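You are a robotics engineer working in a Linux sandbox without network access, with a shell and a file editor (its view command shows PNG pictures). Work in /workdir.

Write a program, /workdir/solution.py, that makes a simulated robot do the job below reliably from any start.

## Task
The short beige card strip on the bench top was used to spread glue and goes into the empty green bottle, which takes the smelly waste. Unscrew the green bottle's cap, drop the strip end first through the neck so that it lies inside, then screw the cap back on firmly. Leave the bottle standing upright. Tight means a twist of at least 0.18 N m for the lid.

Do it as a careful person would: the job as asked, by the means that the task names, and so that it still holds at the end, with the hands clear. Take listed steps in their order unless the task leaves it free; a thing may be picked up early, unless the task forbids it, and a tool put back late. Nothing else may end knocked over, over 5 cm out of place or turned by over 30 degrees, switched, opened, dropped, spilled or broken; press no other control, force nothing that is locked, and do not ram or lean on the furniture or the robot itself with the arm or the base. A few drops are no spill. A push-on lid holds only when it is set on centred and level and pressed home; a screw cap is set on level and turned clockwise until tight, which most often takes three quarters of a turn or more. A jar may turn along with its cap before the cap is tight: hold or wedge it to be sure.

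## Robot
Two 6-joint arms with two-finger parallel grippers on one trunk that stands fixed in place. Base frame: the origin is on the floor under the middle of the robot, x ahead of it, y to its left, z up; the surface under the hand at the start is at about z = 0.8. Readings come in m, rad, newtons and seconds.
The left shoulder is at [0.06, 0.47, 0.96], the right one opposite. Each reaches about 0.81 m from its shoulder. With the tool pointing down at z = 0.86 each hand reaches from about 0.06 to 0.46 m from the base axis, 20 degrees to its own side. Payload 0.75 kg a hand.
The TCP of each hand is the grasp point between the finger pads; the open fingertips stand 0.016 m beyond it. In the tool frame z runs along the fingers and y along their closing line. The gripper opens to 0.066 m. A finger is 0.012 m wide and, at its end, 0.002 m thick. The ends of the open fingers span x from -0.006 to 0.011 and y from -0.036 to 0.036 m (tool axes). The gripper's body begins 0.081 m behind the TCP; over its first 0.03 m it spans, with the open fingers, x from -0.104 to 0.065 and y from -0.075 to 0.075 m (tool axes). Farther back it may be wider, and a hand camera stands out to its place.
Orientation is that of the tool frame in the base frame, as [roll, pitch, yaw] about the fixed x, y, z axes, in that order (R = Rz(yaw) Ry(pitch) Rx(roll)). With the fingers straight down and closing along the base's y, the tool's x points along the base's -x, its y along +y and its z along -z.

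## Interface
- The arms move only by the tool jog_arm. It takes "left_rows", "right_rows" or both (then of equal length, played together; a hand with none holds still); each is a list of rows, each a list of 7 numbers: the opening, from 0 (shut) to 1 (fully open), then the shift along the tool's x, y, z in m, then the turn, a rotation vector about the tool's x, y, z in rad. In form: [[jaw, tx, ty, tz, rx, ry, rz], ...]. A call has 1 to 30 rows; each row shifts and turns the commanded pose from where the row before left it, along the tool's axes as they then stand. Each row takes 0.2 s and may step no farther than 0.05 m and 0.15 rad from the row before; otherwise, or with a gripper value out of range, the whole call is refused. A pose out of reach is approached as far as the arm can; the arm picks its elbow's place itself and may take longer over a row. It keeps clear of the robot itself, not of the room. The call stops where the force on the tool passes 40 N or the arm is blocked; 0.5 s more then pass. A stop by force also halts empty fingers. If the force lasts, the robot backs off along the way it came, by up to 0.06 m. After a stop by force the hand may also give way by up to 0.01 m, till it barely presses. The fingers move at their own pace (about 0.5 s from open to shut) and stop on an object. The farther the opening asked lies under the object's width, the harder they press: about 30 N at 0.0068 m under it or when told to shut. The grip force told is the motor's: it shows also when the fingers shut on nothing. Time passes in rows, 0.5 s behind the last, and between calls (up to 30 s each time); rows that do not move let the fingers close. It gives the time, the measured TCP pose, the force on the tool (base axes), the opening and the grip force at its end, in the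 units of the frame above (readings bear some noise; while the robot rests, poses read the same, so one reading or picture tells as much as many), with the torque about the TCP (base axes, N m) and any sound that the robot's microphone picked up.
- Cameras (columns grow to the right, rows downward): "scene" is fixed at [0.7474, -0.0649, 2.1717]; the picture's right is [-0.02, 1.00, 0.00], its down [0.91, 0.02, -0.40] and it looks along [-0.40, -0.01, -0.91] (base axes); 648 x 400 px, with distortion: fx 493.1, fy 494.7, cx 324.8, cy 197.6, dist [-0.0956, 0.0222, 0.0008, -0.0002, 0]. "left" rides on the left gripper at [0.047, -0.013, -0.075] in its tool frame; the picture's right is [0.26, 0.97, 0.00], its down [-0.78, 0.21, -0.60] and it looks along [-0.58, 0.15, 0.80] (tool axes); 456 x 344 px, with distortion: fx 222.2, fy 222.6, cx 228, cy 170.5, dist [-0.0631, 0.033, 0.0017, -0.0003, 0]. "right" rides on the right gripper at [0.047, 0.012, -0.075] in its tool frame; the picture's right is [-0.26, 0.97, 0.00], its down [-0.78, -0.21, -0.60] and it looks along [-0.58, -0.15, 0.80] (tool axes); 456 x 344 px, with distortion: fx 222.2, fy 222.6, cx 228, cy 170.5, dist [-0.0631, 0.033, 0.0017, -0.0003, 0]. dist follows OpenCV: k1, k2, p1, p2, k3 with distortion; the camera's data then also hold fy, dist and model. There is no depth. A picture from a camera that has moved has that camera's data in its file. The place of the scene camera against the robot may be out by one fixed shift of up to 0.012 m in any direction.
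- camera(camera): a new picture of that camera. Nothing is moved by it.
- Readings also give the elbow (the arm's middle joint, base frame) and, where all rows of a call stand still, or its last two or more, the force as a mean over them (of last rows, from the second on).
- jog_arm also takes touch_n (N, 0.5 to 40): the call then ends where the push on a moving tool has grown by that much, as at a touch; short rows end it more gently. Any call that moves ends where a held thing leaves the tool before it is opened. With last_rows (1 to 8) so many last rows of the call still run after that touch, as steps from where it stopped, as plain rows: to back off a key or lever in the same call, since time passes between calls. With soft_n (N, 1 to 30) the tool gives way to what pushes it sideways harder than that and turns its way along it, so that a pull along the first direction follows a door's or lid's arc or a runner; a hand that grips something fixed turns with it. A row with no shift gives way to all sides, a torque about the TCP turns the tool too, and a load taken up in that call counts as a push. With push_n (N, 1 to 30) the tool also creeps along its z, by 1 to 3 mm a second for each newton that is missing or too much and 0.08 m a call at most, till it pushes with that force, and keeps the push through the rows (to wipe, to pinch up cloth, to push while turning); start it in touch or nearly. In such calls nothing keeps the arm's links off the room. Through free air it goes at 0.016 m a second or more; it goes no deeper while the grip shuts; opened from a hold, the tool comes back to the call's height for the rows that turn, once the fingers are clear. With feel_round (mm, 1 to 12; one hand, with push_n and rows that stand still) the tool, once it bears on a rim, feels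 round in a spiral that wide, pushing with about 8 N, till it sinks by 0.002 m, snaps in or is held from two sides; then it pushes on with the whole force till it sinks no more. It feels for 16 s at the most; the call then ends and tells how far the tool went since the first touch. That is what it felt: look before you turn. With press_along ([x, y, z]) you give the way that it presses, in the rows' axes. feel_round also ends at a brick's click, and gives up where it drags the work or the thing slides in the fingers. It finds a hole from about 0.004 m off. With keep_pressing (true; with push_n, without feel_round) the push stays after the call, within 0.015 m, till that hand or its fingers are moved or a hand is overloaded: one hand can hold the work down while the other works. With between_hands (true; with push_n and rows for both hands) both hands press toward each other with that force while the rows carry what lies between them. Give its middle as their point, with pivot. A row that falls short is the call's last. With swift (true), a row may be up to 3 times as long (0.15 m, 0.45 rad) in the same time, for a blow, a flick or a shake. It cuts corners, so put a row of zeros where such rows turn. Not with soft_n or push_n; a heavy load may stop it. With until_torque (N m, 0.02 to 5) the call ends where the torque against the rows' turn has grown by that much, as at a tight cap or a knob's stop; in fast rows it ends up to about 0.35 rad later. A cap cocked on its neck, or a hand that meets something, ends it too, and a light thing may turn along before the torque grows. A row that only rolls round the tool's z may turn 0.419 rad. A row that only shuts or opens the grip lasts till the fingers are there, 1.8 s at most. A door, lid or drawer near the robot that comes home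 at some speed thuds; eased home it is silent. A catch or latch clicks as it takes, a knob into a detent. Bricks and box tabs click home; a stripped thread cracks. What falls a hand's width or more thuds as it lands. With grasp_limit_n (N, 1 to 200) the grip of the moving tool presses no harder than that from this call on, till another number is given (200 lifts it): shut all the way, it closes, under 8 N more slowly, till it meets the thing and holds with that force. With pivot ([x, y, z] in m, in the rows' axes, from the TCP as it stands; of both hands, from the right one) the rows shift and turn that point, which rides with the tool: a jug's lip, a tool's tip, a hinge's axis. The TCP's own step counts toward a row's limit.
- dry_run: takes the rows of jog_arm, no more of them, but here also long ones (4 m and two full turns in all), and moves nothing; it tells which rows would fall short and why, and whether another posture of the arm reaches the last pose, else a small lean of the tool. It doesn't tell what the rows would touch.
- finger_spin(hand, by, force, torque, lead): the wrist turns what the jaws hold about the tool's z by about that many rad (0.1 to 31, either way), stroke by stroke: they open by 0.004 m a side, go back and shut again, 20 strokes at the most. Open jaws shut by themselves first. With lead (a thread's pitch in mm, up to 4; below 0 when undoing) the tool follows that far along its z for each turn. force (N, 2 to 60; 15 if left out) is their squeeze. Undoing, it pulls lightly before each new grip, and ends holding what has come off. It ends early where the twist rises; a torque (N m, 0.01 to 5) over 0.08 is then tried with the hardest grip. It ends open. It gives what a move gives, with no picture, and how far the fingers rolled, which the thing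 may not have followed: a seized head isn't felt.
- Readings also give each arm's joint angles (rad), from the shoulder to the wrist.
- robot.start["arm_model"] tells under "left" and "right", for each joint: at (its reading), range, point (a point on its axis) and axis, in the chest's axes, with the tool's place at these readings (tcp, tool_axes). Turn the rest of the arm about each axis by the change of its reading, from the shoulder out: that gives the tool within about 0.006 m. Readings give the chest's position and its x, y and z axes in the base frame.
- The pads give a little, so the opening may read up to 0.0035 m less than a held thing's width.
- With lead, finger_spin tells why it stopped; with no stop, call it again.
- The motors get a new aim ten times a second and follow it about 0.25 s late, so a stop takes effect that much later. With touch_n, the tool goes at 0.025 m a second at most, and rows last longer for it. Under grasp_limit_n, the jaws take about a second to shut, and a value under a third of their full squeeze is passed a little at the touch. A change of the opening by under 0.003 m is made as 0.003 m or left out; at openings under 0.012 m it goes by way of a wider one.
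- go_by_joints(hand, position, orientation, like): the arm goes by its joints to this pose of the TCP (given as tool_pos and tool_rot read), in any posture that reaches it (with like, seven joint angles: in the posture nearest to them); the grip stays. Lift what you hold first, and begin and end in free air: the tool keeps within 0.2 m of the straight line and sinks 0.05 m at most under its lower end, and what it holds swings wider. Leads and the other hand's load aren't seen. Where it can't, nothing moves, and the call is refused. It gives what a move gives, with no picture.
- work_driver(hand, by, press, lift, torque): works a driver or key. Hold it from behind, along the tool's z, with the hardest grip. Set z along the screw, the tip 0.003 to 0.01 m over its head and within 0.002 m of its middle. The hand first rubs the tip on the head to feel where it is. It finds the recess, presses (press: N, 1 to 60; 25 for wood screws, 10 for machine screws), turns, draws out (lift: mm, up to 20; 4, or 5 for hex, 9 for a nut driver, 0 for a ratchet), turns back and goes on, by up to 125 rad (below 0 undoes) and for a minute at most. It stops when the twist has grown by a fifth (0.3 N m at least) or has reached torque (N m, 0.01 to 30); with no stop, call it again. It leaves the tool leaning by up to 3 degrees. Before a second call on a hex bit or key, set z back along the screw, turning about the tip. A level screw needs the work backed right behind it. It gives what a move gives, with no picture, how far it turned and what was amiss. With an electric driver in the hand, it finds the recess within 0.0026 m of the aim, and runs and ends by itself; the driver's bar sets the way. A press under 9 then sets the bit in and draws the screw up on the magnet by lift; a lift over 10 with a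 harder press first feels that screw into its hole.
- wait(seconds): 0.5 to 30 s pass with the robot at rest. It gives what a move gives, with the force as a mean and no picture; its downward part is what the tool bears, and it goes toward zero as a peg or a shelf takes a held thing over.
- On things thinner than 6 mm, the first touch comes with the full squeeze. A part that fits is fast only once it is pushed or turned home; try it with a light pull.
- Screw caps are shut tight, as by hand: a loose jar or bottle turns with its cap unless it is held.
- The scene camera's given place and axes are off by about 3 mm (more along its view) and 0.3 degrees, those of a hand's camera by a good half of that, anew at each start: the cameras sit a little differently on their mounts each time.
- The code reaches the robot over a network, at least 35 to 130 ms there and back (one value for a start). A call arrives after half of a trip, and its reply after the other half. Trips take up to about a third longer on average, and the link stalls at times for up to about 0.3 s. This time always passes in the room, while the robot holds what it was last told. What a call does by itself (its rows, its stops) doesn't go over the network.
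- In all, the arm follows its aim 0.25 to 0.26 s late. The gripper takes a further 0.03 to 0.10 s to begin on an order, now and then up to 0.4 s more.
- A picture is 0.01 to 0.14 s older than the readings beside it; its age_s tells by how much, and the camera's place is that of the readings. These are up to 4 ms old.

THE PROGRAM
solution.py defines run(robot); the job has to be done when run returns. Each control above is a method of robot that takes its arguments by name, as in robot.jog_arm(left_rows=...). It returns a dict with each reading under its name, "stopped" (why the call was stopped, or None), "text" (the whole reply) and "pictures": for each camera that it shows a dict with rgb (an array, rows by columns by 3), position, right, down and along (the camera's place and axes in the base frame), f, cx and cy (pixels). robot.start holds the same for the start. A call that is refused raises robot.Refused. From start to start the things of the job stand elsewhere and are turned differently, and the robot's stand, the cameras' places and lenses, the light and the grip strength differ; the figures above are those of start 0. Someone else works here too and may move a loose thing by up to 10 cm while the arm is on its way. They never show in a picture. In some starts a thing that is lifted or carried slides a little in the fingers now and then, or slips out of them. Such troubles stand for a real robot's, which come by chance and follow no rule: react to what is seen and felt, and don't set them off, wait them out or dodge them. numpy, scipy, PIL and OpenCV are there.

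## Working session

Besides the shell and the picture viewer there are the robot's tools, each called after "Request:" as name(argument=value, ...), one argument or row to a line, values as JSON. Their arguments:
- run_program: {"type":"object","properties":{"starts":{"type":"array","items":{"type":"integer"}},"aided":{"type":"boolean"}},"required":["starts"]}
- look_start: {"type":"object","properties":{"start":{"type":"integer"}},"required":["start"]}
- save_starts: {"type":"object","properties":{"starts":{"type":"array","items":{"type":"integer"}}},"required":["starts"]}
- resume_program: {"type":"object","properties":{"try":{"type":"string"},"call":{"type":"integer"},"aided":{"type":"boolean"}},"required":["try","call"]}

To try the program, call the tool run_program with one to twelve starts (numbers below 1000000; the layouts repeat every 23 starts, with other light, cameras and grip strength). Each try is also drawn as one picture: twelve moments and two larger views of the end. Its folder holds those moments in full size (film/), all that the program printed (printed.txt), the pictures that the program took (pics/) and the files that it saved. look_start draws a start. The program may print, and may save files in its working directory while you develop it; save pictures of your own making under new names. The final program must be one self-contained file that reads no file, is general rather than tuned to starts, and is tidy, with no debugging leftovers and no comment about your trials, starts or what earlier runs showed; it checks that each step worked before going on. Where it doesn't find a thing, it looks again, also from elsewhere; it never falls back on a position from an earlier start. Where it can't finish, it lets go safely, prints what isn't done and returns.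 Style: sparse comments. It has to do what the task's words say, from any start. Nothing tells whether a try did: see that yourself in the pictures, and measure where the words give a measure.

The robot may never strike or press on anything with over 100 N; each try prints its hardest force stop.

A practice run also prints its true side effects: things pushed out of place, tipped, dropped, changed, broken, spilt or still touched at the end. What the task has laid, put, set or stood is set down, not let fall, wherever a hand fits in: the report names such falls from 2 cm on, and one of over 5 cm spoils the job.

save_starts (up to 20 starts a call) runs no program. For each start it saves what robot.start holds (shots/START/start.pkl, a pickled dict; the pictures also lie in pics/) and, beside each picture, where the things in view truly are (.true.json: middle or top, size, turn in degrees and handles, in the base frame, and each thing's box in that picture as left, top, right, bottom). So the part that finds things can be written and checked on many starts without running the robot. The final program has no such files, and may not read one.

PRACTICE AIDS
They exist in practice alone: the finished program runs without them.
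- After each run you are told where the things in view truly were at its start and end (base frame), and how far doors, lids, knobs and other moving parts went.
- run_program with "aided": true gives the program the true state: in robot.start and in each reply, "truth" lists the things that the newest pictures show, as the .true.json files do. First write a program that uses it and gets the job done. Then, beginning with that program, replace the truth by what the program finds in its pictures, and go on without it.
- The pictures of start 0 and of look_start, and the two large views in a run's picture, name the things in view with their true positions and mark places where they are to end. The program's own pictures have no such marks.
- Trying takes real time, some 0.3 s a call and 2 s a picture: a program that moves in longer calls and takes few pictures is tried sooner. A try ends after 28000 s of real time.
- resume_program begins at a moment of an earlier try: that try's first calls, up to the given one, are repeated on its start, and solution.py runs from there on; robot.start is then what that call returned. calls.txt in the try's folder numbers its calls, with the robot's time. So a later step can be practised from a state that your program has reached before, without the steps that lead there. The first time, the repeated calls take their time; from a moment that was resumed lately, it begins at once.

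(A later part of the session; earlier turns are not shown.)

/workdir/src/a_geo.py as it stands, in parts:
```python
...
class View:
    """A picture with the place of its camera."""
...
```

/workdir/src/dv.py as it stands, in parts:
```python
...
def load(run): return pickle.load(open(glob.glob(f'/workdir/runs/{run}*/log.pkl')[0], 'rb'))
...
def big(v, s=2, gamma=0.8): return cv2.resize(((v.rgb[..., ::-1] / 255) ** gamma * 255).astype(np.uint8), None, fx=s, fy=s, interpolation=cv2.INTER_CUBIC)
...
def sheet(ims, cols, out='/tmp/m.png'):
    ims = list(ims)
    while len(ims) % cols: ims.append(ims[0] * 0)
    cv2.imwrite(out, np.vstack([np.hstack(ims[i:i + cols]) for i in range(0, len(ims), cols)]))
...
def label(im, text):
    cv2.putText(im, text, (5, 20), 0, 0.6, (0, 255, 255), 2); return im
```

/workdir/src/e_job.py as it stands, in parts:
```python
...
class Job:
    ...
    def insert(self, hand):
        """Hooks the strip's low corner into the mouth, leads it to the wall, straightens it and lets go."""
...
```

Request:
run_program(
  starts=[21,6,8,7,13,11],
  aided=true,
)

```text
start 21: the program ran to its end; ended at 534 s after 271 calls; force stops 1, the hardest at 56 N; side effects: none; picture: runs/027_start21/film.png
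truly, at the start (base frame, m): thinner bottle middle [0.453, 0.206, 0.901], turned 93.0 degrees; card strip middle [0.459, 0.11, 0.801], turned 124.0 degrees; lid middle [0.453, 0.206, 0.998], turned 93.0 degrees; lasting margin middle [0.571, -0.298, 0.9], its own corners [[0.64, -0.27, 0.887], [0.522, -0.269, 0.914], [0.522, -0.322, 0.914], [0.64, -0.337, 0.887]], 44% lying open
truly, at the end (base frame, m): thinner bottle middle [0.456, 0.206, 0.901], turned 94.0 degrees; lid middle [0.456, 0.206, 0.999], turned 142.0 degrees; bench stove knob middle [0.55, 0.408, 0.858], turned to 0.0 degrees (shut 0.0, open 150.0); lasting margin middle [0.571, -0.298, 0.9], its own corners [[0.64, -0.27, 0.887], [0.522, -0.269, 0.914], [0.522, -0.322, 0.914], [0.64, -0.337, 0.887]], 44% lying open
truly, parts that move: bench stove knob turns from 0 (shut) to 150 (open) degrees: 0 at the start, 0 to 0 on the way, 0 at the end
Setback in drop_strip: the strip sits badly in the fingers
 Setback in drop_strip: the fingers missed the strip
 Setback in drop_strip: the strip is not where it was
 Setback in drop_strip: the strip is not where it was
 SOUND heard: thud
 TURNED 274.0 [-0.4  -0.31 -0.4 ] [-0.27  0.3   0.27] tle [0.3, 0.094, 0.903] 94 1 lid [0.301, 0.094, 1.0] 143 1
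 Done: the strip is in the bottle and the cap is on tight.

start 6: the program ran to its end; ended at 524 s after 245 calls; force stops 2, the hardest at 53 N; side effects: none; picture: runs/027_start6/film.png
truly, at the start (base frame, m): thinner bottle middle [0.302, 0.038, 0.901], turned 172.0 degrees; card strip middle [0.447, -0.084, 0.801], turned -80.0 degrees; lid middle [0.302, 0.038, 0.998], turned 172.0 degrees; lasting margin middle [0.521, -0.202, 0.901], its own corners [[0.59, -0.163, 0.887], [0.472, -0.178, 0.915], [0.472, -0.231, 0.916], [0.59, -0.23, 0.887]], 49% lying open; lasting margin middle [0.521, -0.348, 0.9], its own corners [[0.59, -0.32, 0.887], [0.472, -0.319, 0.914], [0.472, -0.372, 0.914], [0.59, -0.387, 0.887]], 44% lying open
truly, at the end (base frame, m): thinner bottle middle [0.3, 0.043, 0.901], turned 172.0 degrees; card strip middle [0.28, -0.332, 0.801], turned -1.0 degrees; lasting margin middle [0.521, -0.348, 0.9], its own corners [[0.59, -0.32, 0.887], [0.472, -0.319, 0.914], [0.472, -0.372, 0.914], [0.59, -0.387, 0.887]], 44% lying open; lasting margin middle [0.521, -0.202, 0.901], its own corners [[0.59, -0.163, 0.887], [0.472, -0.178, 0.915], [0.472, -0.231, 0.916], [0.59, -0.23, 0.887]], 49% lying open; lid middle [0.3, 0.043, 0.999], turned -129.0 degrees; shoe on its last middle [0.59, -0.349, 0.853], turned 180.0 degrees; pincer handle middle [0.58, -0.485, 0.809], turned to 10.0 degrees (shut 0.0, open 42.0)
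truly, parts that move: bench stove knob turns from 0 (shut) to 150 (open) degrees: 0 at the start, 0 to 0 on the way, 0 at the end; pincer handle turns from 0 (shut) to 42 (open) degrees: 10 at the start, 10 to 10 on the way, 10 at the end
Setback in drop_strip: the strip is not where it was
 Setback in drop_strip: the strip is not where it was
 Setback in drop_strip: the strip is not where it was
 Setback in drop_strip: stopped in row 3 (right hand): the force on the tool passed its limit at 41 N (the readings are from after the stop); the commanded pose is now the measured one
 Setback in drop_strip: stopped in row 5 (right hand): the held thing left the tool; the commanded pose is now the measured one
 Setback in drop_strip: the strip sits badly in the fingers
 Setback in screw_on: the fingers missed the bottle
 Setback in screw_on: stopped in row 26 (right hand): the held thing left the tool; the commanded pose is now the measured one
 TURNED 274.0 [-0.43 -0.18 -0.38] [0.41 0.   0.29] tle [0.251, 0.105, 0.903] 179 0 rip [0.28, -0.332, 0.801] -1 0 lid [0.251, 0.105, 1.0] -122 0
 Not done: the strip is not known to be in the bottle

start 8: the program ran to its end; ended at 412 s after 216 calls; force stops 1, the hardest at 40 N; side effects: none; picture: runs/027_start8/film.png
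truly, at the start (base frame, m): thinner bottle middle [0.353, 0.153, 0.901], turned 138.0 degrees; card strip middle [0.47, 0.105, 0.801], turned 108.0 degrees; lid middle [0.353, 0.153, 0.998], turned 138.0 degrees; lasting margin middle [0.571, -0.348, 0.9], its own corners [[0.64, -0.32, 0.887], [0.522, -0.319, 0.914], [0.522, -0.372, 0.914], [0.64, -0.387, 0.887]], 44% lying open; bench stove knob middle [0.55, 0.358, 0.858], turned to 0.0 degrees (shut 0.0, open 150.0)
truly, at the end (base frame, m): thinner bottle middle [0.354, 0.151, 0.901], turned 136.0 degrees; lid middle [0.354, 0.151, 0.998], turned -168.0 degrees; lasting margin middle [0.571, -0.348, 0.9], its own corners [[0.64, -0.32, 0.887], [0.522, -0.319, 0.914], [0.522, -0.372, 0.914], [0.64, -0.387, 0.887]], 44% lying open; bench stove knob middle [0.55, 0.358, 0.858], turned to 0.0 degrees (shut 0.0, open 150.0); lasting margin middle [0.571, -0.202, 0.901], its own corners [[0.64, -0.163, 0.887], [0.522, -0.178, 0.915], [0.522, -0.231, 0.916], [0.64, -0.23, 0.887]], 49% lying open
truly, parts that move: bench stove knob turns from 0 (shut) to 150 (open) degrees: 0 at the start, 0 to 0 on the way, 0 at the end
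Setback in drop_strip: the strip is not where it was
 Setback in drop_strip: the strip is not where it was
 SOUND heard: thud
 TURNED 275.0 [-0.11 -0.01 -0.41] [-0.31  0.22  0.3 ] tle [0.301, 0.161, 0.902] 140 1 lid [0.302, 0.161, 0.999] -164 1
 Done: the strip is in the bottle and the cap is on tight.

start 7: the program ran to its end; ended at 444 s after 233 calls; force stops 0; side effects: none; picture: runs/027_start7/film.png
truly, at the start (base frame, m): thinner bottle middle [0.363, 0.266, 0.901], turned 73.0 degrees; card strip middle [0.411, -0.094, 0.801], turned -109.0 degrees; lid middle [0.363, 0.266, 0.998], turned 73.0 degrees; lasting margin middle [0.571, -0.348, 0.9], its own corners [[0.64, -0.32, 0.887], [0.522, -0.319, 0.914], [0.522, -0.372, 0.914], [0.64, -0.387, 0.887]], 44% lying open; bench stove knob middle [0.55, 0.358, 0.858], turned to 0.0 degrees (shut 0.0, open 150.0)
truly, at the end (base frame, m): thinner bottle middle [0.362, 0.263, 0.901], turned 73.0 degrees; lid middle [0.362, 0.263, 0.999], turned 128.0 degrees; lasting margin middle [0.571, -0.348, 0.9], its own corners [[0.64, -0.32, 0.887], [0.522, -0.319, 0.914], [0.522, -0.372, 0.914], [0.64, -0.387, 0.887]], 44% lying open; bench stove knob middle [0.55, 0.358, 0.858], turned to 0.0 degrees (shut 0.0, open 150.0)
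truly, parts that move: bench stove knob turns from 0 (shut) to 150 (open) degrees: 0 at the start, 0 to 0 on the way, 0 at the end; pincer handle turns from 0 (shut) to 42 (open) degrees: 10 at the start, 10 to 10 on the way, 10 at the end
Setback in drop_strip: the fingers missed the strip
 Setback in drop_strip: the strip is not where it was
 SOUND heard: thud
 TURNED 275.0 [-0.31 -0.19 -0.4 ] [-0.34  0.19  0.3 ] tle [0.321, 0.137, 0.901] 73 0 lid [0.321, 0.137, 0.999] 128 0
 Done: the strip is in the bottle and the cap is on tight.

start 13: the program ran to its end; ended at 408 s after 220 calls; force stops 0; side effects: none; picture: runs/027_start13/film.png
truly, at the start (base frame, m): thinner bottle middle [0.464, 0.296, 0.901], turned 153.0 degrees; card strip middle [0.472, -0.073, 0.801], turned -43.0 degrees; lid middle [0.464, 0.296, 0.998], turned 153.0 degrees; lasting margin middle [0.571, -0.298, 0.9], its own corners [[0.64, -0.27, 0.887], [0.522, -0.269, 0.914], [0.522, -0.322, 0.914], [0.64, -0.337, 0.887]], 44% lying open; bench stove knob middle [0.55, 0.408, 0.858], turned to 0.0 degrees (shut 0.0, open 150.0)
truly, at the end (base frame, m): thinner bottle middle [0.466, 0.296, 0.901], turned 153.0 degrees; lid middle [0.466, 0.296, 0.999], turned -174.0 degrees; bench stove knob middle [0.55, 0.408, 0.858], turned to 0.0 degrees (shut 0.0, open 150.0); lasting margin middle [0.571, -0.298, 0.9], its own corners [[0.64, -0.27, 0.887], [0.522, -0.269, 0.914], [0.522, -0.322, 0.914], [0.64, -0.337, 0.887]], 44% lying open
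truly, parts that move: bench stove knob turns from 0 (shut) to 150 (open) degrees: 0 at the start, 0 to 0 on the way, 0 at the end; pincer handle turns from 0 (shut) to 42 (open) degrees: 10 at the start, 10 to 10 on the way, 10 at the end
Setback in drop_strip: the strip is not where it was
 SOUND heard: thud
 TURNED 289.0 [-0.64 -0.31 -0.35] [0.06 0.19 0.3 ] tle [0.359, 0.125, 0.902] 153 1 lid [0.359, 0.126, 0.999] -174 0
 Done: the strip is in the bottle and the cap is on tight.

start 11: the program ran to its end; ended at 835 s after 503 calls; force stops 0; side effects: none; picture: runs/027_start11/film.png
truly, at the start (base frame, m): thinner bottle middle [0.479, 0.224, 0.901], turned 169.0 degrees; card strip middle [0.432, -0.058, 0.801], turned 158.0 degrees; lid middle [0.479, 0.224, 0.998], turned 169.0 degrees; lasting margin middle [0.571, -0.298, 0.9], its own corners [[0.64, -0.27, 0.887], [0.522, -0.269, 0.914], [0.522, -0.322, 0.914], [0.64, -0.337, 0.887]], 44% lying open
truly, at the end (base frame, m): thinner bottle middle [0.478, 0.227, 0.901], turned 165.0 degrees; lid middle [0.478, 0.227, 0.999], turned -150.0 degrees; bench stove knob middle [0.55, 0.408, 0.858], turned to 0.0 degrees (shut 0.0, open 150.0); lasting margin middle [0.571, -0.298, 0.9], its own corners [[0.64, -0.27, 0.887], [0.522, -0.269, 0.914], [0.522, -0.322, 0.914], [0.64, -0.337, 0.887]], 44% lying open
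truly, parts that move: bench stove knob turns from 0 (shut) to 150 (open) degrees: 0 at the start, 0 to 0 on the way, 0 at the end; pincer handle turns from 0 (shut) to 42 (open) degrees: 10 at the start, 10 to 10 on the way, 10 at the end
SOUND heard: thud
 Setback in screw_on: the cap does not go over the neck
 Setback in screw_on: the cap does not go over the neck
 TURNED 291.0 [-0.36 -0.11 -0.4 ] [0.15 0.   0.36] tle [0.349, 0.116, 0.902] 165 0 lid [0.348, 0.115, 0.999] -150 0
 Done: the strip is in the bottle and the cap is on tight.
```

```bash
cd /workdir/runs && cat > /tmp/sec.sh <<'E'
#!/bin/bash
# sec.sh run from to
awk -v a="$2" -v b="$3" '$0 ~ "===== "a {on=1} $0 ~ "===== "b {on=0} on' /workdir/runs/$1/out.txt | grep -v "${4:-^  [lr] t\|level innov\|  room}" | sed 's/np.float64//g; s/array//g; s/  */ /g' | cut -c1-200
E
chmod +x /tmp/sec.sh; /tmp/sec.sh 027_start6 drop_strip screw_on | grep -v '^bottle\|pic right.*xx' | head -150
```

```text
===== drop_strip 0
 #57 pic scene tle [0.249, 0.102, 0.901] 179 0 rip [0.447, -0.084, 0.801] -80 0 lid [0.319, 0.343, 0.808] 52 0
strip [((0.3), ([ 0.4493, -0.089 , 0.8 ]), 102)]
plan 4.7 ('right', ([ 0.2 , -0.98, -0. ]), (0.6), 0.8) [0.25 0.099 0.8 ] [0.25 0.099 0.8 ]
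 r grip 0.04 0.0396 0.0 [ 0.2692 -0.4471 1.1317]
 #60 pic right tle [0.249, 0.102, 0.901] 179 0 rip [0.447, -0.084, 0.801] -80 0 lid [0.319, 0.343, 0.808] 52 0
strip [((0.3), ([ 0.4483, -0.0902, 0.8 ]), 102)]
 #62 pic right tle [0.249, 0.102, 0.901] 179 0 rip [0.447, -0.084, 0.801] -80 0 lid [0.319, 0.343, 0.808] 52 0
strip []
Setback in drop_strip: the strip is not where it was
===== drop_strip 1
 r grip 0.066 0.0655 0.0 [ 0.4251 -0.0566 0.9049]
 #66 pic scene tle [0.249, 0.102, 0.901] 179 0 rip [0.447, -0.084, 0.801] -80 0 lid [0.319, 0.343, 0.808] 52 0
scene bottle [0.236 0.112 0.8 ] 0.99
 #67 pic scene tle [0.249, 0.102, 0.901] 179 0 rip [0.447, -0.084, 0.801] -80 0 lid [0.319, 0.343, 0.808] 52 0
strip [((0.3), ([ 0.4493, -0.0889, 0.8 ]), 102)]
plan 5.2 ('right', ([ 0.2 , -0.98, -0. ]), (0.75), 0.66) [0.236 0.112 0.8 ] [0.236 0.112 0.8 ]
 r grip 0.04 0.0396 0.1 [ 0.267 -0.4498 1.1278]
 #70 pic right tle [0.249, 0.102, 0.901] 179 0 rip [0.447, -0.084, 0.801] -80 0 lid [0.319, 0.343, 0.808] 52 0
strip [((0.3), ([ 0.4489, -0.0884, 0.8 ]), 101)]
 #72 pic right tle [0.249, 0.102, 0.901] 179 0 rip [0.447, -0.084, 0.801] -80 0 lid [0.319, 0.343, 0.808] 52 0
strip []
Setback in drop_strip: the strip is not where it was
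===== drop_strip 2
 r grip 0.066 0.0655 0.0 [ 0.4297 -0.0664 0.9101]
 #76 pic scene tle [0.249, 0.102, 0.901] 179 0 rip [0.447, -0.084, 0.801] -80 0 lid [0.319, 0.343, 0.808] 52 0
scene bottle [0.236 0.112 0.8 ] 0.99
 #77 pic scene tle [0.249, 0.102, 0.901] 179 0 rip [0.447, -0.084, 0.801] -80 0 lid [0.319, 0.343, 0.808] 52 0
strip [((0.3), ([ 0.4493, -0.0889, 0.8 ]), 102)]
plan 8.2 ('right', ([ 0.2 , -0.98, -0. ]), (0.75), 0.66) [0.236 0.112 0.8 ] [0.236 0.112 0.8 ]
 r grip 0.04 0.0396 0.1 [ 0.2682 -0.4508 1.1289]
 #80 pic right tle [0.249, 0.102, 0.901] 179 0 rip [0.447, -0.084, 0.801] -80 0 lid [0.319, 0.343, 0.808] 52 0
strip [((0.6), ([ 0.4493, -0.0887, 0.8 ]), 101)]
 #82 pic right tle [0.249, 0.102, 0.901] 179 0 rip [0.447, -0.084, 0.801] -80 0 lid [0.319, 0.343, 0.808] 52 0
strip []
Setback in drop_strip: the strip is not where it was
===== drop_strip 3
 r grip 0.066 0.0655 0.1 [ 0.4325 -0.0683 0.9093]
 #86 pic scene tle [0.249, 0.102, 0.901] 179 0 rip [0.447, -0.084, 0.801] -80 0 lid [0.319, 0.343, 0.808] 52 0
scene bottle [0.236 0.112 0.8 ] 0.99
 #87 pic scene tle [0.249, 0.102, 0.901] 179 0 rip [0.447, -0.084, 0.801] -80 0 lid [0.319, 0.343, 0.808] 52 0
strip [((0.3), ([ 0.4493, -0.0889, 0.8 ]), 102)]
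plan 8.9 ('right', ([ 0.2 , -0.98, -0. ]), (0.45), 0.4) [0.236 0.112 0.8 ] [0.236 0.112 0.8 ]
 r grip 0.04 0.0396 0.0 [ 0.2676 -0.4488 1.131 ]
 #90 pic right tle [0.249, 0.102, 0.901] 179 0 rip [0.447, -0.084, 0.801] -80 0 lid [0.319, 0.343, 0.808] 52 0
strip [((0.2), ([ 0.4491, -0.0882, 0.8 ]), 102)]
 #92 pic right tle [0.249, 0.102, 0.901] 179 0 rip [0.447, -0.084, 0.801] -80 0 lid [0.319, 0.343, 0.808] 52 0
strip [((0.2), ([ 0.4484, -0.089 , 0.8 ]), 101)]
 #98 pic right tle [0.249, 0.102, 0.901] 179 0 rip [0.447, -0.084, 0.801] -80 0 lid [0.319, 0.343, 0.808] 52 0
strip [((0.1), ([ 0.4484, -0.0895, 0.8 ]), 101)]
STOP stopped in row 3 (right hand): the force on the tool passed its limit at 41 N (the readings are from after the stop); the commanded pose is now the me
Setback in drop_strip: stopped in row 3 (right hand): the force on the tool passed its limit at 41 N (the readings are from after the stop); the commanded pose is now the measured one
===== drop_strip 4
 r grip 0.066 0.0627 0.2 [ 0.4294 -0.0613 0.8512]
 #103 pic scene tle [0.249, 0.102, 0.901] 179 0 rip [0.447, -0.084, 0.801] -80 0 lid [0.319, 0.343, 0.808] 52 0
scene bottle [0.236 0.112 0.8 ] 0.99
 #104 pic scene tle [0.249, 0.102, 0.901] 179 0 rip [0.447, -0.084, 0.801] -80 0 lid [0.319, 0.343, 0.808] 52 0
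strip [((0.3), ([ 0.4493, -0.0889, 0.8 ]), 102)]
plan 9.3 ('right', ([ 0.2 , -0.98, -0. ]), (0.75), 0.4) [0.236 0.112 0.8 ] [0.236 0.112 0.8 ]
 r grip 0.04 0.04 0.0 [ 0.2668 -0.4501 1.127 ]
 #107 pic right tle [0.249, 0.102, 0.901] 179 0 rip [0.447, -0.084, 0.801] -80 0 lid [0.319, 0.343, 0.808] 52 0
strip [((0.3), ([ 0.4495, -0.0882, 0.8 ]), 102)]
 #109 pic right tle [0.249, 0.102, 0.901] 179 0 rip [0.447, -0.084, 0.801] -80 0 lid [0.319, 0.343, 0.808] 52 0
strip [((0.3), ([ 0.449 , -0.0887, 0.8 ]), 102)]
 #111 pic right tle [0.249, 0.102, 0.901] 179 0 rip [0.447, -0.084, 0.801] -80 0 lid [0.319, 0.343, 0.808] 52 0
strip [((0.3), ([ 0.4488, -0.0891, 0.8 ]), 101)]
 nudge [-0. -0. -0.003] [ 0.447 -0.0781 0.8252] [-20.4 -6.2 18. ]
 nudge [-0. -0. -0.003] [ 0.4472 -0.077 0.824 ] [-15.5 3.9 18.7]
 nudge [-0. -0. -0.003] [ 0.4474 -0.0767 0.823 ] [-18.2 1.7 20.6]
 nudge [-0. -0. -0.003] [ 0.4476 -0.0766 0.8228] [-28. -11. 22.4]
 nudge [0. 0. 0.012] [ 0.4471 -0.078 0.8228] [-25.4 -13.3 12.1]
 r grip 0 0.0219 5.8 [ 0.4515 -0.0824 0.8225]
 nudge [0. 0. 0.002] [ 0.4515 -0.0825 0.8226] [-21. -11.1 10.4]
 r grip 0 0.0216 5.1 [ 0.4515 -0.0825 0.8225]
 nudge [0. 0. 0.002] [ 0.4515 -0.0826 0.8226] [-18.5 -8.4 9.2]
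 r grip 0 0.0213 3.9 [ 0.4515 -0.0827 0.8226]
 nudge [0. 0. 0.002] [ 0.4515 -0.0828 0.8226] [-15.3 -3.5 8.4]
 r grip 0 0.0211 3.6 [ 0.4516 -0.0831 0.8226]
 nudge [0. 0. 0.002] [ 0.4517 -0.0833 0.8225] [ 3. 20.7 9.5]
STOP stopped in row 5 (right hand): the held thing left the tool; the commanded pose is now the measured one
Setback in drop_strip: stopped in row 5 (right hand): the held thing left the tool; the commanded pose is now the measured one
===== drop_strip 5
STOP stopped in row 1 (right hand): the force on the tool passed its limit at 53 N (the readings are from after the stop); the commanded pose is now the me
 r grip 0.066 0.0453 0.1 [ 0.4396 -0.0875 0.835 ]
 #137 pic scene tle [0.249, 0.102, 0.901] 179 0 rip [0.45, -0.084, 0.801] -50 0 lid [0.319, 0.343, 0.808] 52 0
scene bottle [0.236 0.112 0.8 ] 0.99
 #138 pic scene tle [0.249, 0.102, 0.901] 179 0 rip [0.45, -0.084, 0.801] -50 0 lid [0.319, 0.343, 0.808] 52 0
strip [((0.5), ([ 0.4517, -0.0883, 0.8 ]), 128)]
plan 2.0 ('right', ([ 0.62, -0.79, -0. ]), (0.45), 0.52) [0.236 0.112 0.8 ] [0.236 0.112 0.8 ]
 r grip 0.04 0.04 0.1 [ 0.2698 -0.4509 1.1335]
 #141 pic right tle [0.249, 0.102, 0.901] 179 0 rip [0.45, -0.084, 0.801] -50 0 lid [0.319, 0.343, 0.808] 52 0
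strip [((0.4), ([ 0.4522, -0.0883, 0.8 ]), 128)]
 #143 pic right tle [0.249, 0.102, 0.901] 179 0 rip [0.45, -0.084, 0.801] -50 0 lid [0.319, 0.343, 0.808] 52 0
strip [((0.6), ([ 0.4525, -0.0884, 0.8 ]), 128)]
 #145 pic right tle [0.249, 0.102, 0.901] 179 0 rip [0.45, -0.084, 0.801] -50 0 lid [0.319, 0.343, 0.808] 52 0
strip [((0.5), ([ 0.4528, -0.089 , 0.8 ]), 128)]
 nudge [-0. -0. -0.003] [ 0.4471 -0.0777 0.823 ] [-17.3 -20.2 13.3]
 nudge [0. 0. 0.0104] [ 0.4471 -0.0776 0.8229] [ -9.4 -11.4 2.9]
 r grip 0 0.0175 5.8 [ 0.4478 -0.0773 0.8229]
 #153 pic right tle [0.249, 0.102, 0.901] 179 0 rip [0.457, -0.081, 0.9] -30 1 lid [0.319, 0.343, 0.808] 52 0
held strip [ 0.4 0.2 -2.6] [0.4 1.8 0. ] 0.78
 #156 pic right tle [0.249, 0.102, 0.901] 179 0 rip [0.177, 0.026, 1.047] -26 93 lid [0.319, 0.343, 0.808] 52 0
held strip [ 0. 0.5 -0.2] [ 0.3 -1.5 -0. ] 0.78
 #159 pic right tle [0.249, 0.102, 0.901] 179 0 rip [0.209, 0.052, 1.042] -26 93 lid [0.319, 0.343, 0.808] 52 0
held strip [ 0. 0.5 -0.4] [ 0.5 0.3 -0. ] 0.89
 #163 pic right tle [0.249, 0.102, 0.901] 179 0 rip [0.249, 0.113, 1.03] -26 93 lid [0.319, 0.343, 0.808] 52 0
held strip [0.4 0.5 0.2] [-0.4 6.8 -0. ] 0.95
CORNER (0.004, -0.004) [ 3.3 0.3 -0.9]
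CORNER (0.011, -0.005) [11.1 -8.1 -0.2]
 #166 pic right tle [0.251, 0.111, 0.903] 179 5 rip [0.242, 0.118, 1.019] 19 119 lid [0.319, 0.343, 0.808] 52 0
held strip [-0.1 -0.2 -0. ] [ 0.1 -2.6 0. ] 0.39
Setback in drop_strip: the strip sits badly in the fingers
```

View /workdir/runs/027_start6/film.png

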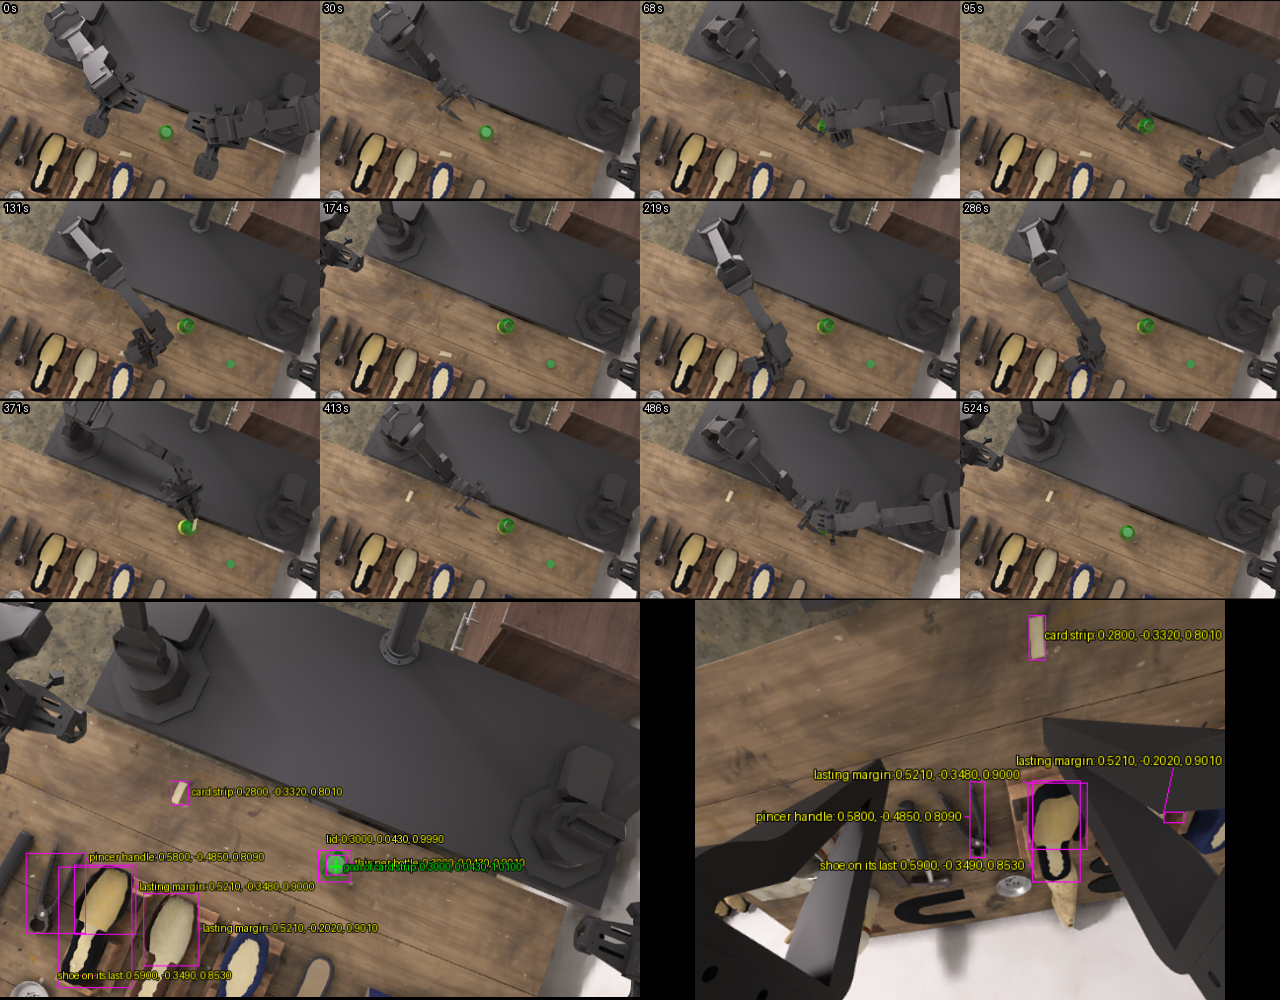

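```bash
cd /workdir/src && cat > /tmp/pics.py <<'E'
import sys; sys.path.insert(0,'/workdir/src')
from dv import *
ims=[]
for a in sys.argv[1:]:
    if '_' in a: log=load(a); run=a; continue
    i=int(a); v=View(list(log[i][2]['pictures'].values())[0])
    im=big(v,1); im=cv2.resize(im,(570,430),interpolation=cv2.INTER_CUBIC)
    ims.append(label(im,run+' '+a))
sheet(ims,3)
E
python3 /tmp/pics.py 027_start6 60 62 92 98 111 145 159 163 166; /tmp/sec.sh 027_start6 'drop_strip 3' 'drop_strip 5' 'xxxx' | head -90
```

```text
===== drop_strip 3
 r grip 0.066 0.0655 0.1 [ 0.4325 -0.0683 0.9093]
 r t197 [ 0.4314 -0.0674 0.9897] err [-1.1 0.9 0.4] [-0. 0. -0.] F [ 0. -1.5 -8. ] gap 0.0655 q [ 1.1 0.8 0.8 -0.7 1.6 1.6]
 room [0.03 0.03 0.03 0.03]
 r t202 [ 0.2688 -0.4487 1.1313] err [-1.2 1.3 1.3] [ 0.5 -0.5 -0.1] F [10.4 3.5 7.1] gap 0.0655 q [ 0.1 -0.5 1.8 -0. 1.8 0.1]
 #86 pic scene tle [0.249, 0.102, 0.901] 179 0 rip [0.447, -0.084, 0.801] -80 0 lid [0.319, 0.343, 0.808] 52 0
scene bottle [0.236 0.112 0.8 ] 0.99
 #87 pic scene tle [0.249, 0.102, 0.901] 179 0 rip [0.447, -0.084, 0.801] -80 0 lid [0.319, 0.343, 0.808] 52 0
strip [((0.3), ([ 0.4493, -0.0889, 0.8 ]), 102)]
plan 8.9 ('right', ([ 0.2 , -0.98, -0. ]), (0.45), 0.4) [0.236 0.112 0.8 ] [0.236 0.112 0.8 ]
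 r grip 0.04 0.0396 0.0 [ 0.2676 -0.4488 1.131 ]
 room [0.03 0.03 0.03 0.03]
 r t211 [ 0.3259 -0.2112 1.0476] err [-1.9 -3.3 -2.4] [-0.4 0.2 0. ] F [ -9.2 -10.8 -4.6] gap 0.0396 q [ 0.8 -0. 1.6 -0. 1.4 -0.1]
 #90 pic right tle [0.249, 0.102, 0.901] 179 0 rip [0.447, -0.084, 0.801] -80 0 lid [0.319, 0.343, 0.808] 52 0
right level innov [ 0. -0.4 0.7] [-0.1 0.1 -0. ] chi 1 [ 0.2 0.3 -0. 1. 0.9 4.2] [ 4.6 -8. 4.6]
strip [((0.2), ([ 0.4491, -0.0882, 0.8 ]), 102)]
 room [0.001 0.001 0.001 0.001]
 r t219 [ 0.4423 -0.0651 0.9143] err [ 2. 4. -1.] [-0.2 -0. 0.2] F [-18.2 -27.1 -3.7] gap 0.0396 q [ 1. 0.9 0.6 -0.4 1.7 1.8]
 #92 pic right tle [0.249, 0.102, 0.901] 179 0 rip [0.447, -0.084, 0.801] -80 0 lid [0.319, 0.343, 0.808] 52 0
right level innov [ 1.5 2. -1.1] [-0.3 0.1 0.2] chi 5 [0.2 0.2 0.1 1. 0.7 4.2] [ 5.2 -7.4 5. ]
strip [((0.2), ([ 0.4484, -0.089 , 0.8 ]), 101)]
 r t223 [ 0.439 -0.0688 0.86 ] err [-3.1 4.1 3.9] [ 0.8 -0. -0. ] F [ 3.9 12.4 10.9] gap 0.039 q [ 1. 0.9 0.8 -0.4 1.5 1.9]
 r t224 [ 0.4391 -0.0695 0.8585] err [-3. 3.4 2.5] [ 0.4 -0.2 0.5] F [-1.7 9.8 12.5] gap 0.0389 q [ 1. 0.9 0.8 -0.4 1.5 1.9]
 r t225 [ 0.4392 -0.0697 0.8587] err [-2.9 3.2 2.6] [ 0.1 -0. 0.7] F [-23.6 -18.3 6.9] gap 0.0385 q [ 1. 0.9 0.8 -0.4 1.5 1.8]
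 r t226 [ 0.4393 -0.0695 0.8584] err [-2.8 3.4 2.4] [ 0.1 -0.2 0.4] F [-22.9 -15.7 9.8] gap 0.0382 q [ 1. 0.9 0.8 -0.4 1.5 1.9]
 r t228 [ 0.4394 -0.0693 0.8581] err [-2.6 3.5 2.1] [ 0.2 -0.2 0.2] F [-8.4 12.3 16.7] gap 0.0381 q [ 1. 0.9 0.8 -0.4 1.5 1.9]
 #98 pic right tle [0.249, 0.102, 0.901] 179 0 rip [0.447, -0.084, 0.801] -80 0 lid [0.319, 0.343, 0.808] 52 0
strip [((0.1), ([ 0.4484, -0.0895, 0.8 ]), 101)]
STOP stopped in row 3 (right hand): the force on the tool passed its limit at 41 N (the readings are from after the stop); the commanded pose is now the me
 r t229 [ 0.4393 -0.0642 0.8522] err [-7.5 15.4 22.6] [ 1.8 -1.5 1.3] F [-4.1 -4.5 0.1] gap 0.0394 q [ 1. 0.9 0.9 -0.4 1.4 1.9]
Setback in drop_strip: stopped in row 3 (right hand): the force on the tool passed its limit at 41 N (the readings are from after the stop); the commanded pose is now the measured one
===== drop_strip 4
 r grip 0.066 0.0627 0.2 [ 0.4294 -0.0613 0.8512]
 r t233 [ 0.4408 -0.0652 0.9436] err [11.4 -4. 12.3] [ 0.7 -1.2 1.1] F [-0.4 -0.6 -8.8] gap 0.066 q [ 1. 0.9 0.7 -0.4 1.7 1.8]
 room [0.03 0.019 0.03 0.03 ]
 r t239 [ 0.2679 -0.4494 1.1277] err [-2.1 0.6 -2.3] [ 0.5 -0.4 -0.1] F [9.9 0.2 8.6] gap 0.066 q [ 0.1 -0.5 1.8 -0. 1.8 0.1]
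 #103 pic scene tle [0.249, 0.102, 0.901] 179 0 rip [0.447, -0.084, 0.801] -80 0 lid [0.319, 0.343, 0.808] 52 0
scene bottle [0.236 0.112 0.8 ] 0.99
 #104 pic scene tle [0.249, 0.102, 0.901] 179 0 rip [0.447, -0.084, 0.801] -80 0 lid [0.319, 0.343, 0.808] 52 0
strip [((0.3), ([ 0.4493, -0.0889, 0.8 ]), 102)]
plan 9.3 ('right', ([ 0.2 , -0.98, -0. ]), (0.75), 0.4) [0.236 0.112 0.8 ] [0.236 0.112 0.8 ]
 r grip 0.04 0.04 0.0 [ 0.2668 -0.4501 1.127 ]
 room [0.03 0.03 0.03 0.03]
 r t249 [ 0.3324 -0.209 1.0515] err [ 4.5 -1.1 1.5] [-0.5 0.2 -0.4] F [ -9. -10.5 -5. ] gap 0.04 q [ 0.8 0. 1.6 -0. 1.4 -0. ]
 #107 pic right tle [0.249, 0.102, 0.901] 179 0 rip [0.447, -0.084, 0.801] -80 0 lid [0.319, 0.343, 0.808] 52 0
right level innov [-0.7 -1.3 0.3] [ 0. 0. -0.] chi 1 [0.2 0.2 0.1 1. 0.8 4.2] [ 5.2 -7.7 5.1]
strip [((0.3), ([ 0.4495, -0.0882, 0.8 ]), 102)]
 room [0.006 0.006 0.006 0.006]
 r t256 [ 0.4391 -0.074 0.9119] err [-0.1 1.4 -3.4] [-0. 0.2 0.6] F [-13.6 -21.6 -2.3] gap 0.04 q [ 1. 0.8 1. -0.4 1.4 1.6]
 #109 pic right tle [0.249, 0.102, 0.901] 179 0 rip [0.447, -0.084, 0.801] -80 0 lid [0.319, 0.343, 0.808] 52 0
right level innov [ 0.4 0.4 -1.2] [-0.1 -0. 0. ] chi 1 [0.2 0.2 0.1 1. 0.8 4.2] [ 5.2 -7.7 5. ]
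strip [((0.3), ([ 0.449 , -0.0887, 0.8 ]), 102)]
 r t259 [ 0.4412 -0.0784 0.8583] err [-0.7 -0.4 2.2] [ 0.1 -0.4 -0.6] F [2.2 3.9 6.2] gap 0.04 q [ 1. 0.8 1.1 -0.4 1.3 1.6]
 #111 pic right tle [0.249, 0.102, 0.901] 179 0 rip [0.447, -0.084, 0.801] -80 0 lid [0.319, 0.343, 0.808] 52 0
strip [((0.3), ([ 0.4488, -0.0891, 0.8 ]), 101)]
 r t260 [ 0.4454 -0.0779 0.8349] err [-2.6 5.1 5.2] [ 0.4 -0.1 0.6] F [-2.3 4.5 8.2] gap 0.0394 q [ 0.9 0.8 1.1 -0.4 1.2 1.6]
 r t262 [ 0.4453 -0.0806 0.8286] err [-2.7 2.3 -1. ] [0.1 0.1 0.8] F [-2.5 6.5 8.6] gap 0.0398 q [ 0.9 0.8 1.1 -0.4 1.2 1.6]
 r t263 [ 0.4452 -0.0811 0.8284] err [-2.8 1.9 -1.2] [-0. 0.4 0.4] F [-14.2 -6.3 6.2] gap 0.0394 q [ 0.9 0.8 1.1 -0.4 1.2 1.6]
 r t264 [ 0.4451 -0.0816 0.8287] err [-2.9 1.4 -1. ] [-0.1 0.3 0.1] F [-1.8 9.5 -6.6] gap 0.0391 q [ 0.9 0.8 1.1 -0.4 1.2 1.6]
 r t265 [ 0.4453 -0.0815 0.8288] err [-2.8 1.4 -0.8] [-0.1 0.3 0.1] F [ 0.7 18.8 -3.8] gap 0.0389 q [ 0.9 0.8 1.1 -0.4 1.2 1.6]
 r t267 [ 0.4469 -0.0791 0.8263] err [-1.1 3.9 10.6] [ 0.5 -0.8 0.1] F [-22.7 -6.3 16.4] gap 0.0381 q [ 0.9 0.8 1.1 -0.5 1.2 1.7]
 nudge [-0. -0. -0.003] [ 0.447 -0.0781 0.8252] [-20.4 -6.2 18. ]
 nudge [-0. -0. -0.003] [ 0.4472 -0.077 0.824 ] [-15.5 3.9 18.7]
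 nudge [-0. -0. -0.003] [ 0.4474 -0.0767 0.823 ] [-18.2 1.7 20.6]
 nudge [-0. -0. -0.003] [ 0.4476 -0.0766 0.8228] [-28. -11. 22.4]
 nudge [0. 0. 0.012] [ 0.4471 -0.078 0.8228] [-25.4 -13.3 12.1]
 r grip 0 0.0219 5.8 [ 0.4515 -0.0824 0.8225]
 nudge [0. 0. 0.002] [ 0.4515 -0.0825 0.8226] [-21. -11.1 10.4]
 r grip 0 0.0216 5.1 [ 0.4515 -0.0825 0.8225]
 nudge [0. 0. 0.002] [ 0.4515 -0.0826 0.8226] [-18.5 -8.4 9.2]
 r grip 0 0.0213 3.9 [ 0.4515 -0.0827 0.8226]
 nudge [0. 0. 0.002] [ 0.4515 -0.0828 0.8226] [-15.3 -3.5 8.4]
 r grip 0 0.0211 3.6 [ 0.4516 -0.0831 0.8226]
 nudge [0. 0. 0.002] [ 0.4517 -0.0833 0.8225] [ 3. 20.7 9.5]
STOP stopped in row 5 (right hand): the held thing left the tool; the commanded pose is now the measured one
 r t297 [ 0.4586 -0.0937 0.8371] err [ 6.9 -10.4 -5.4] [-0.2 0.4 -1.8] F [-0.3 -0.8 -0.1] gap 0.0 q [ 0.9 0.8 1.1 -0.4 1.2 1.6]
Setback in drop_strip: stopped in row 5 (right hand): the held thing left the tool; the commanded pose is now the measured one
```

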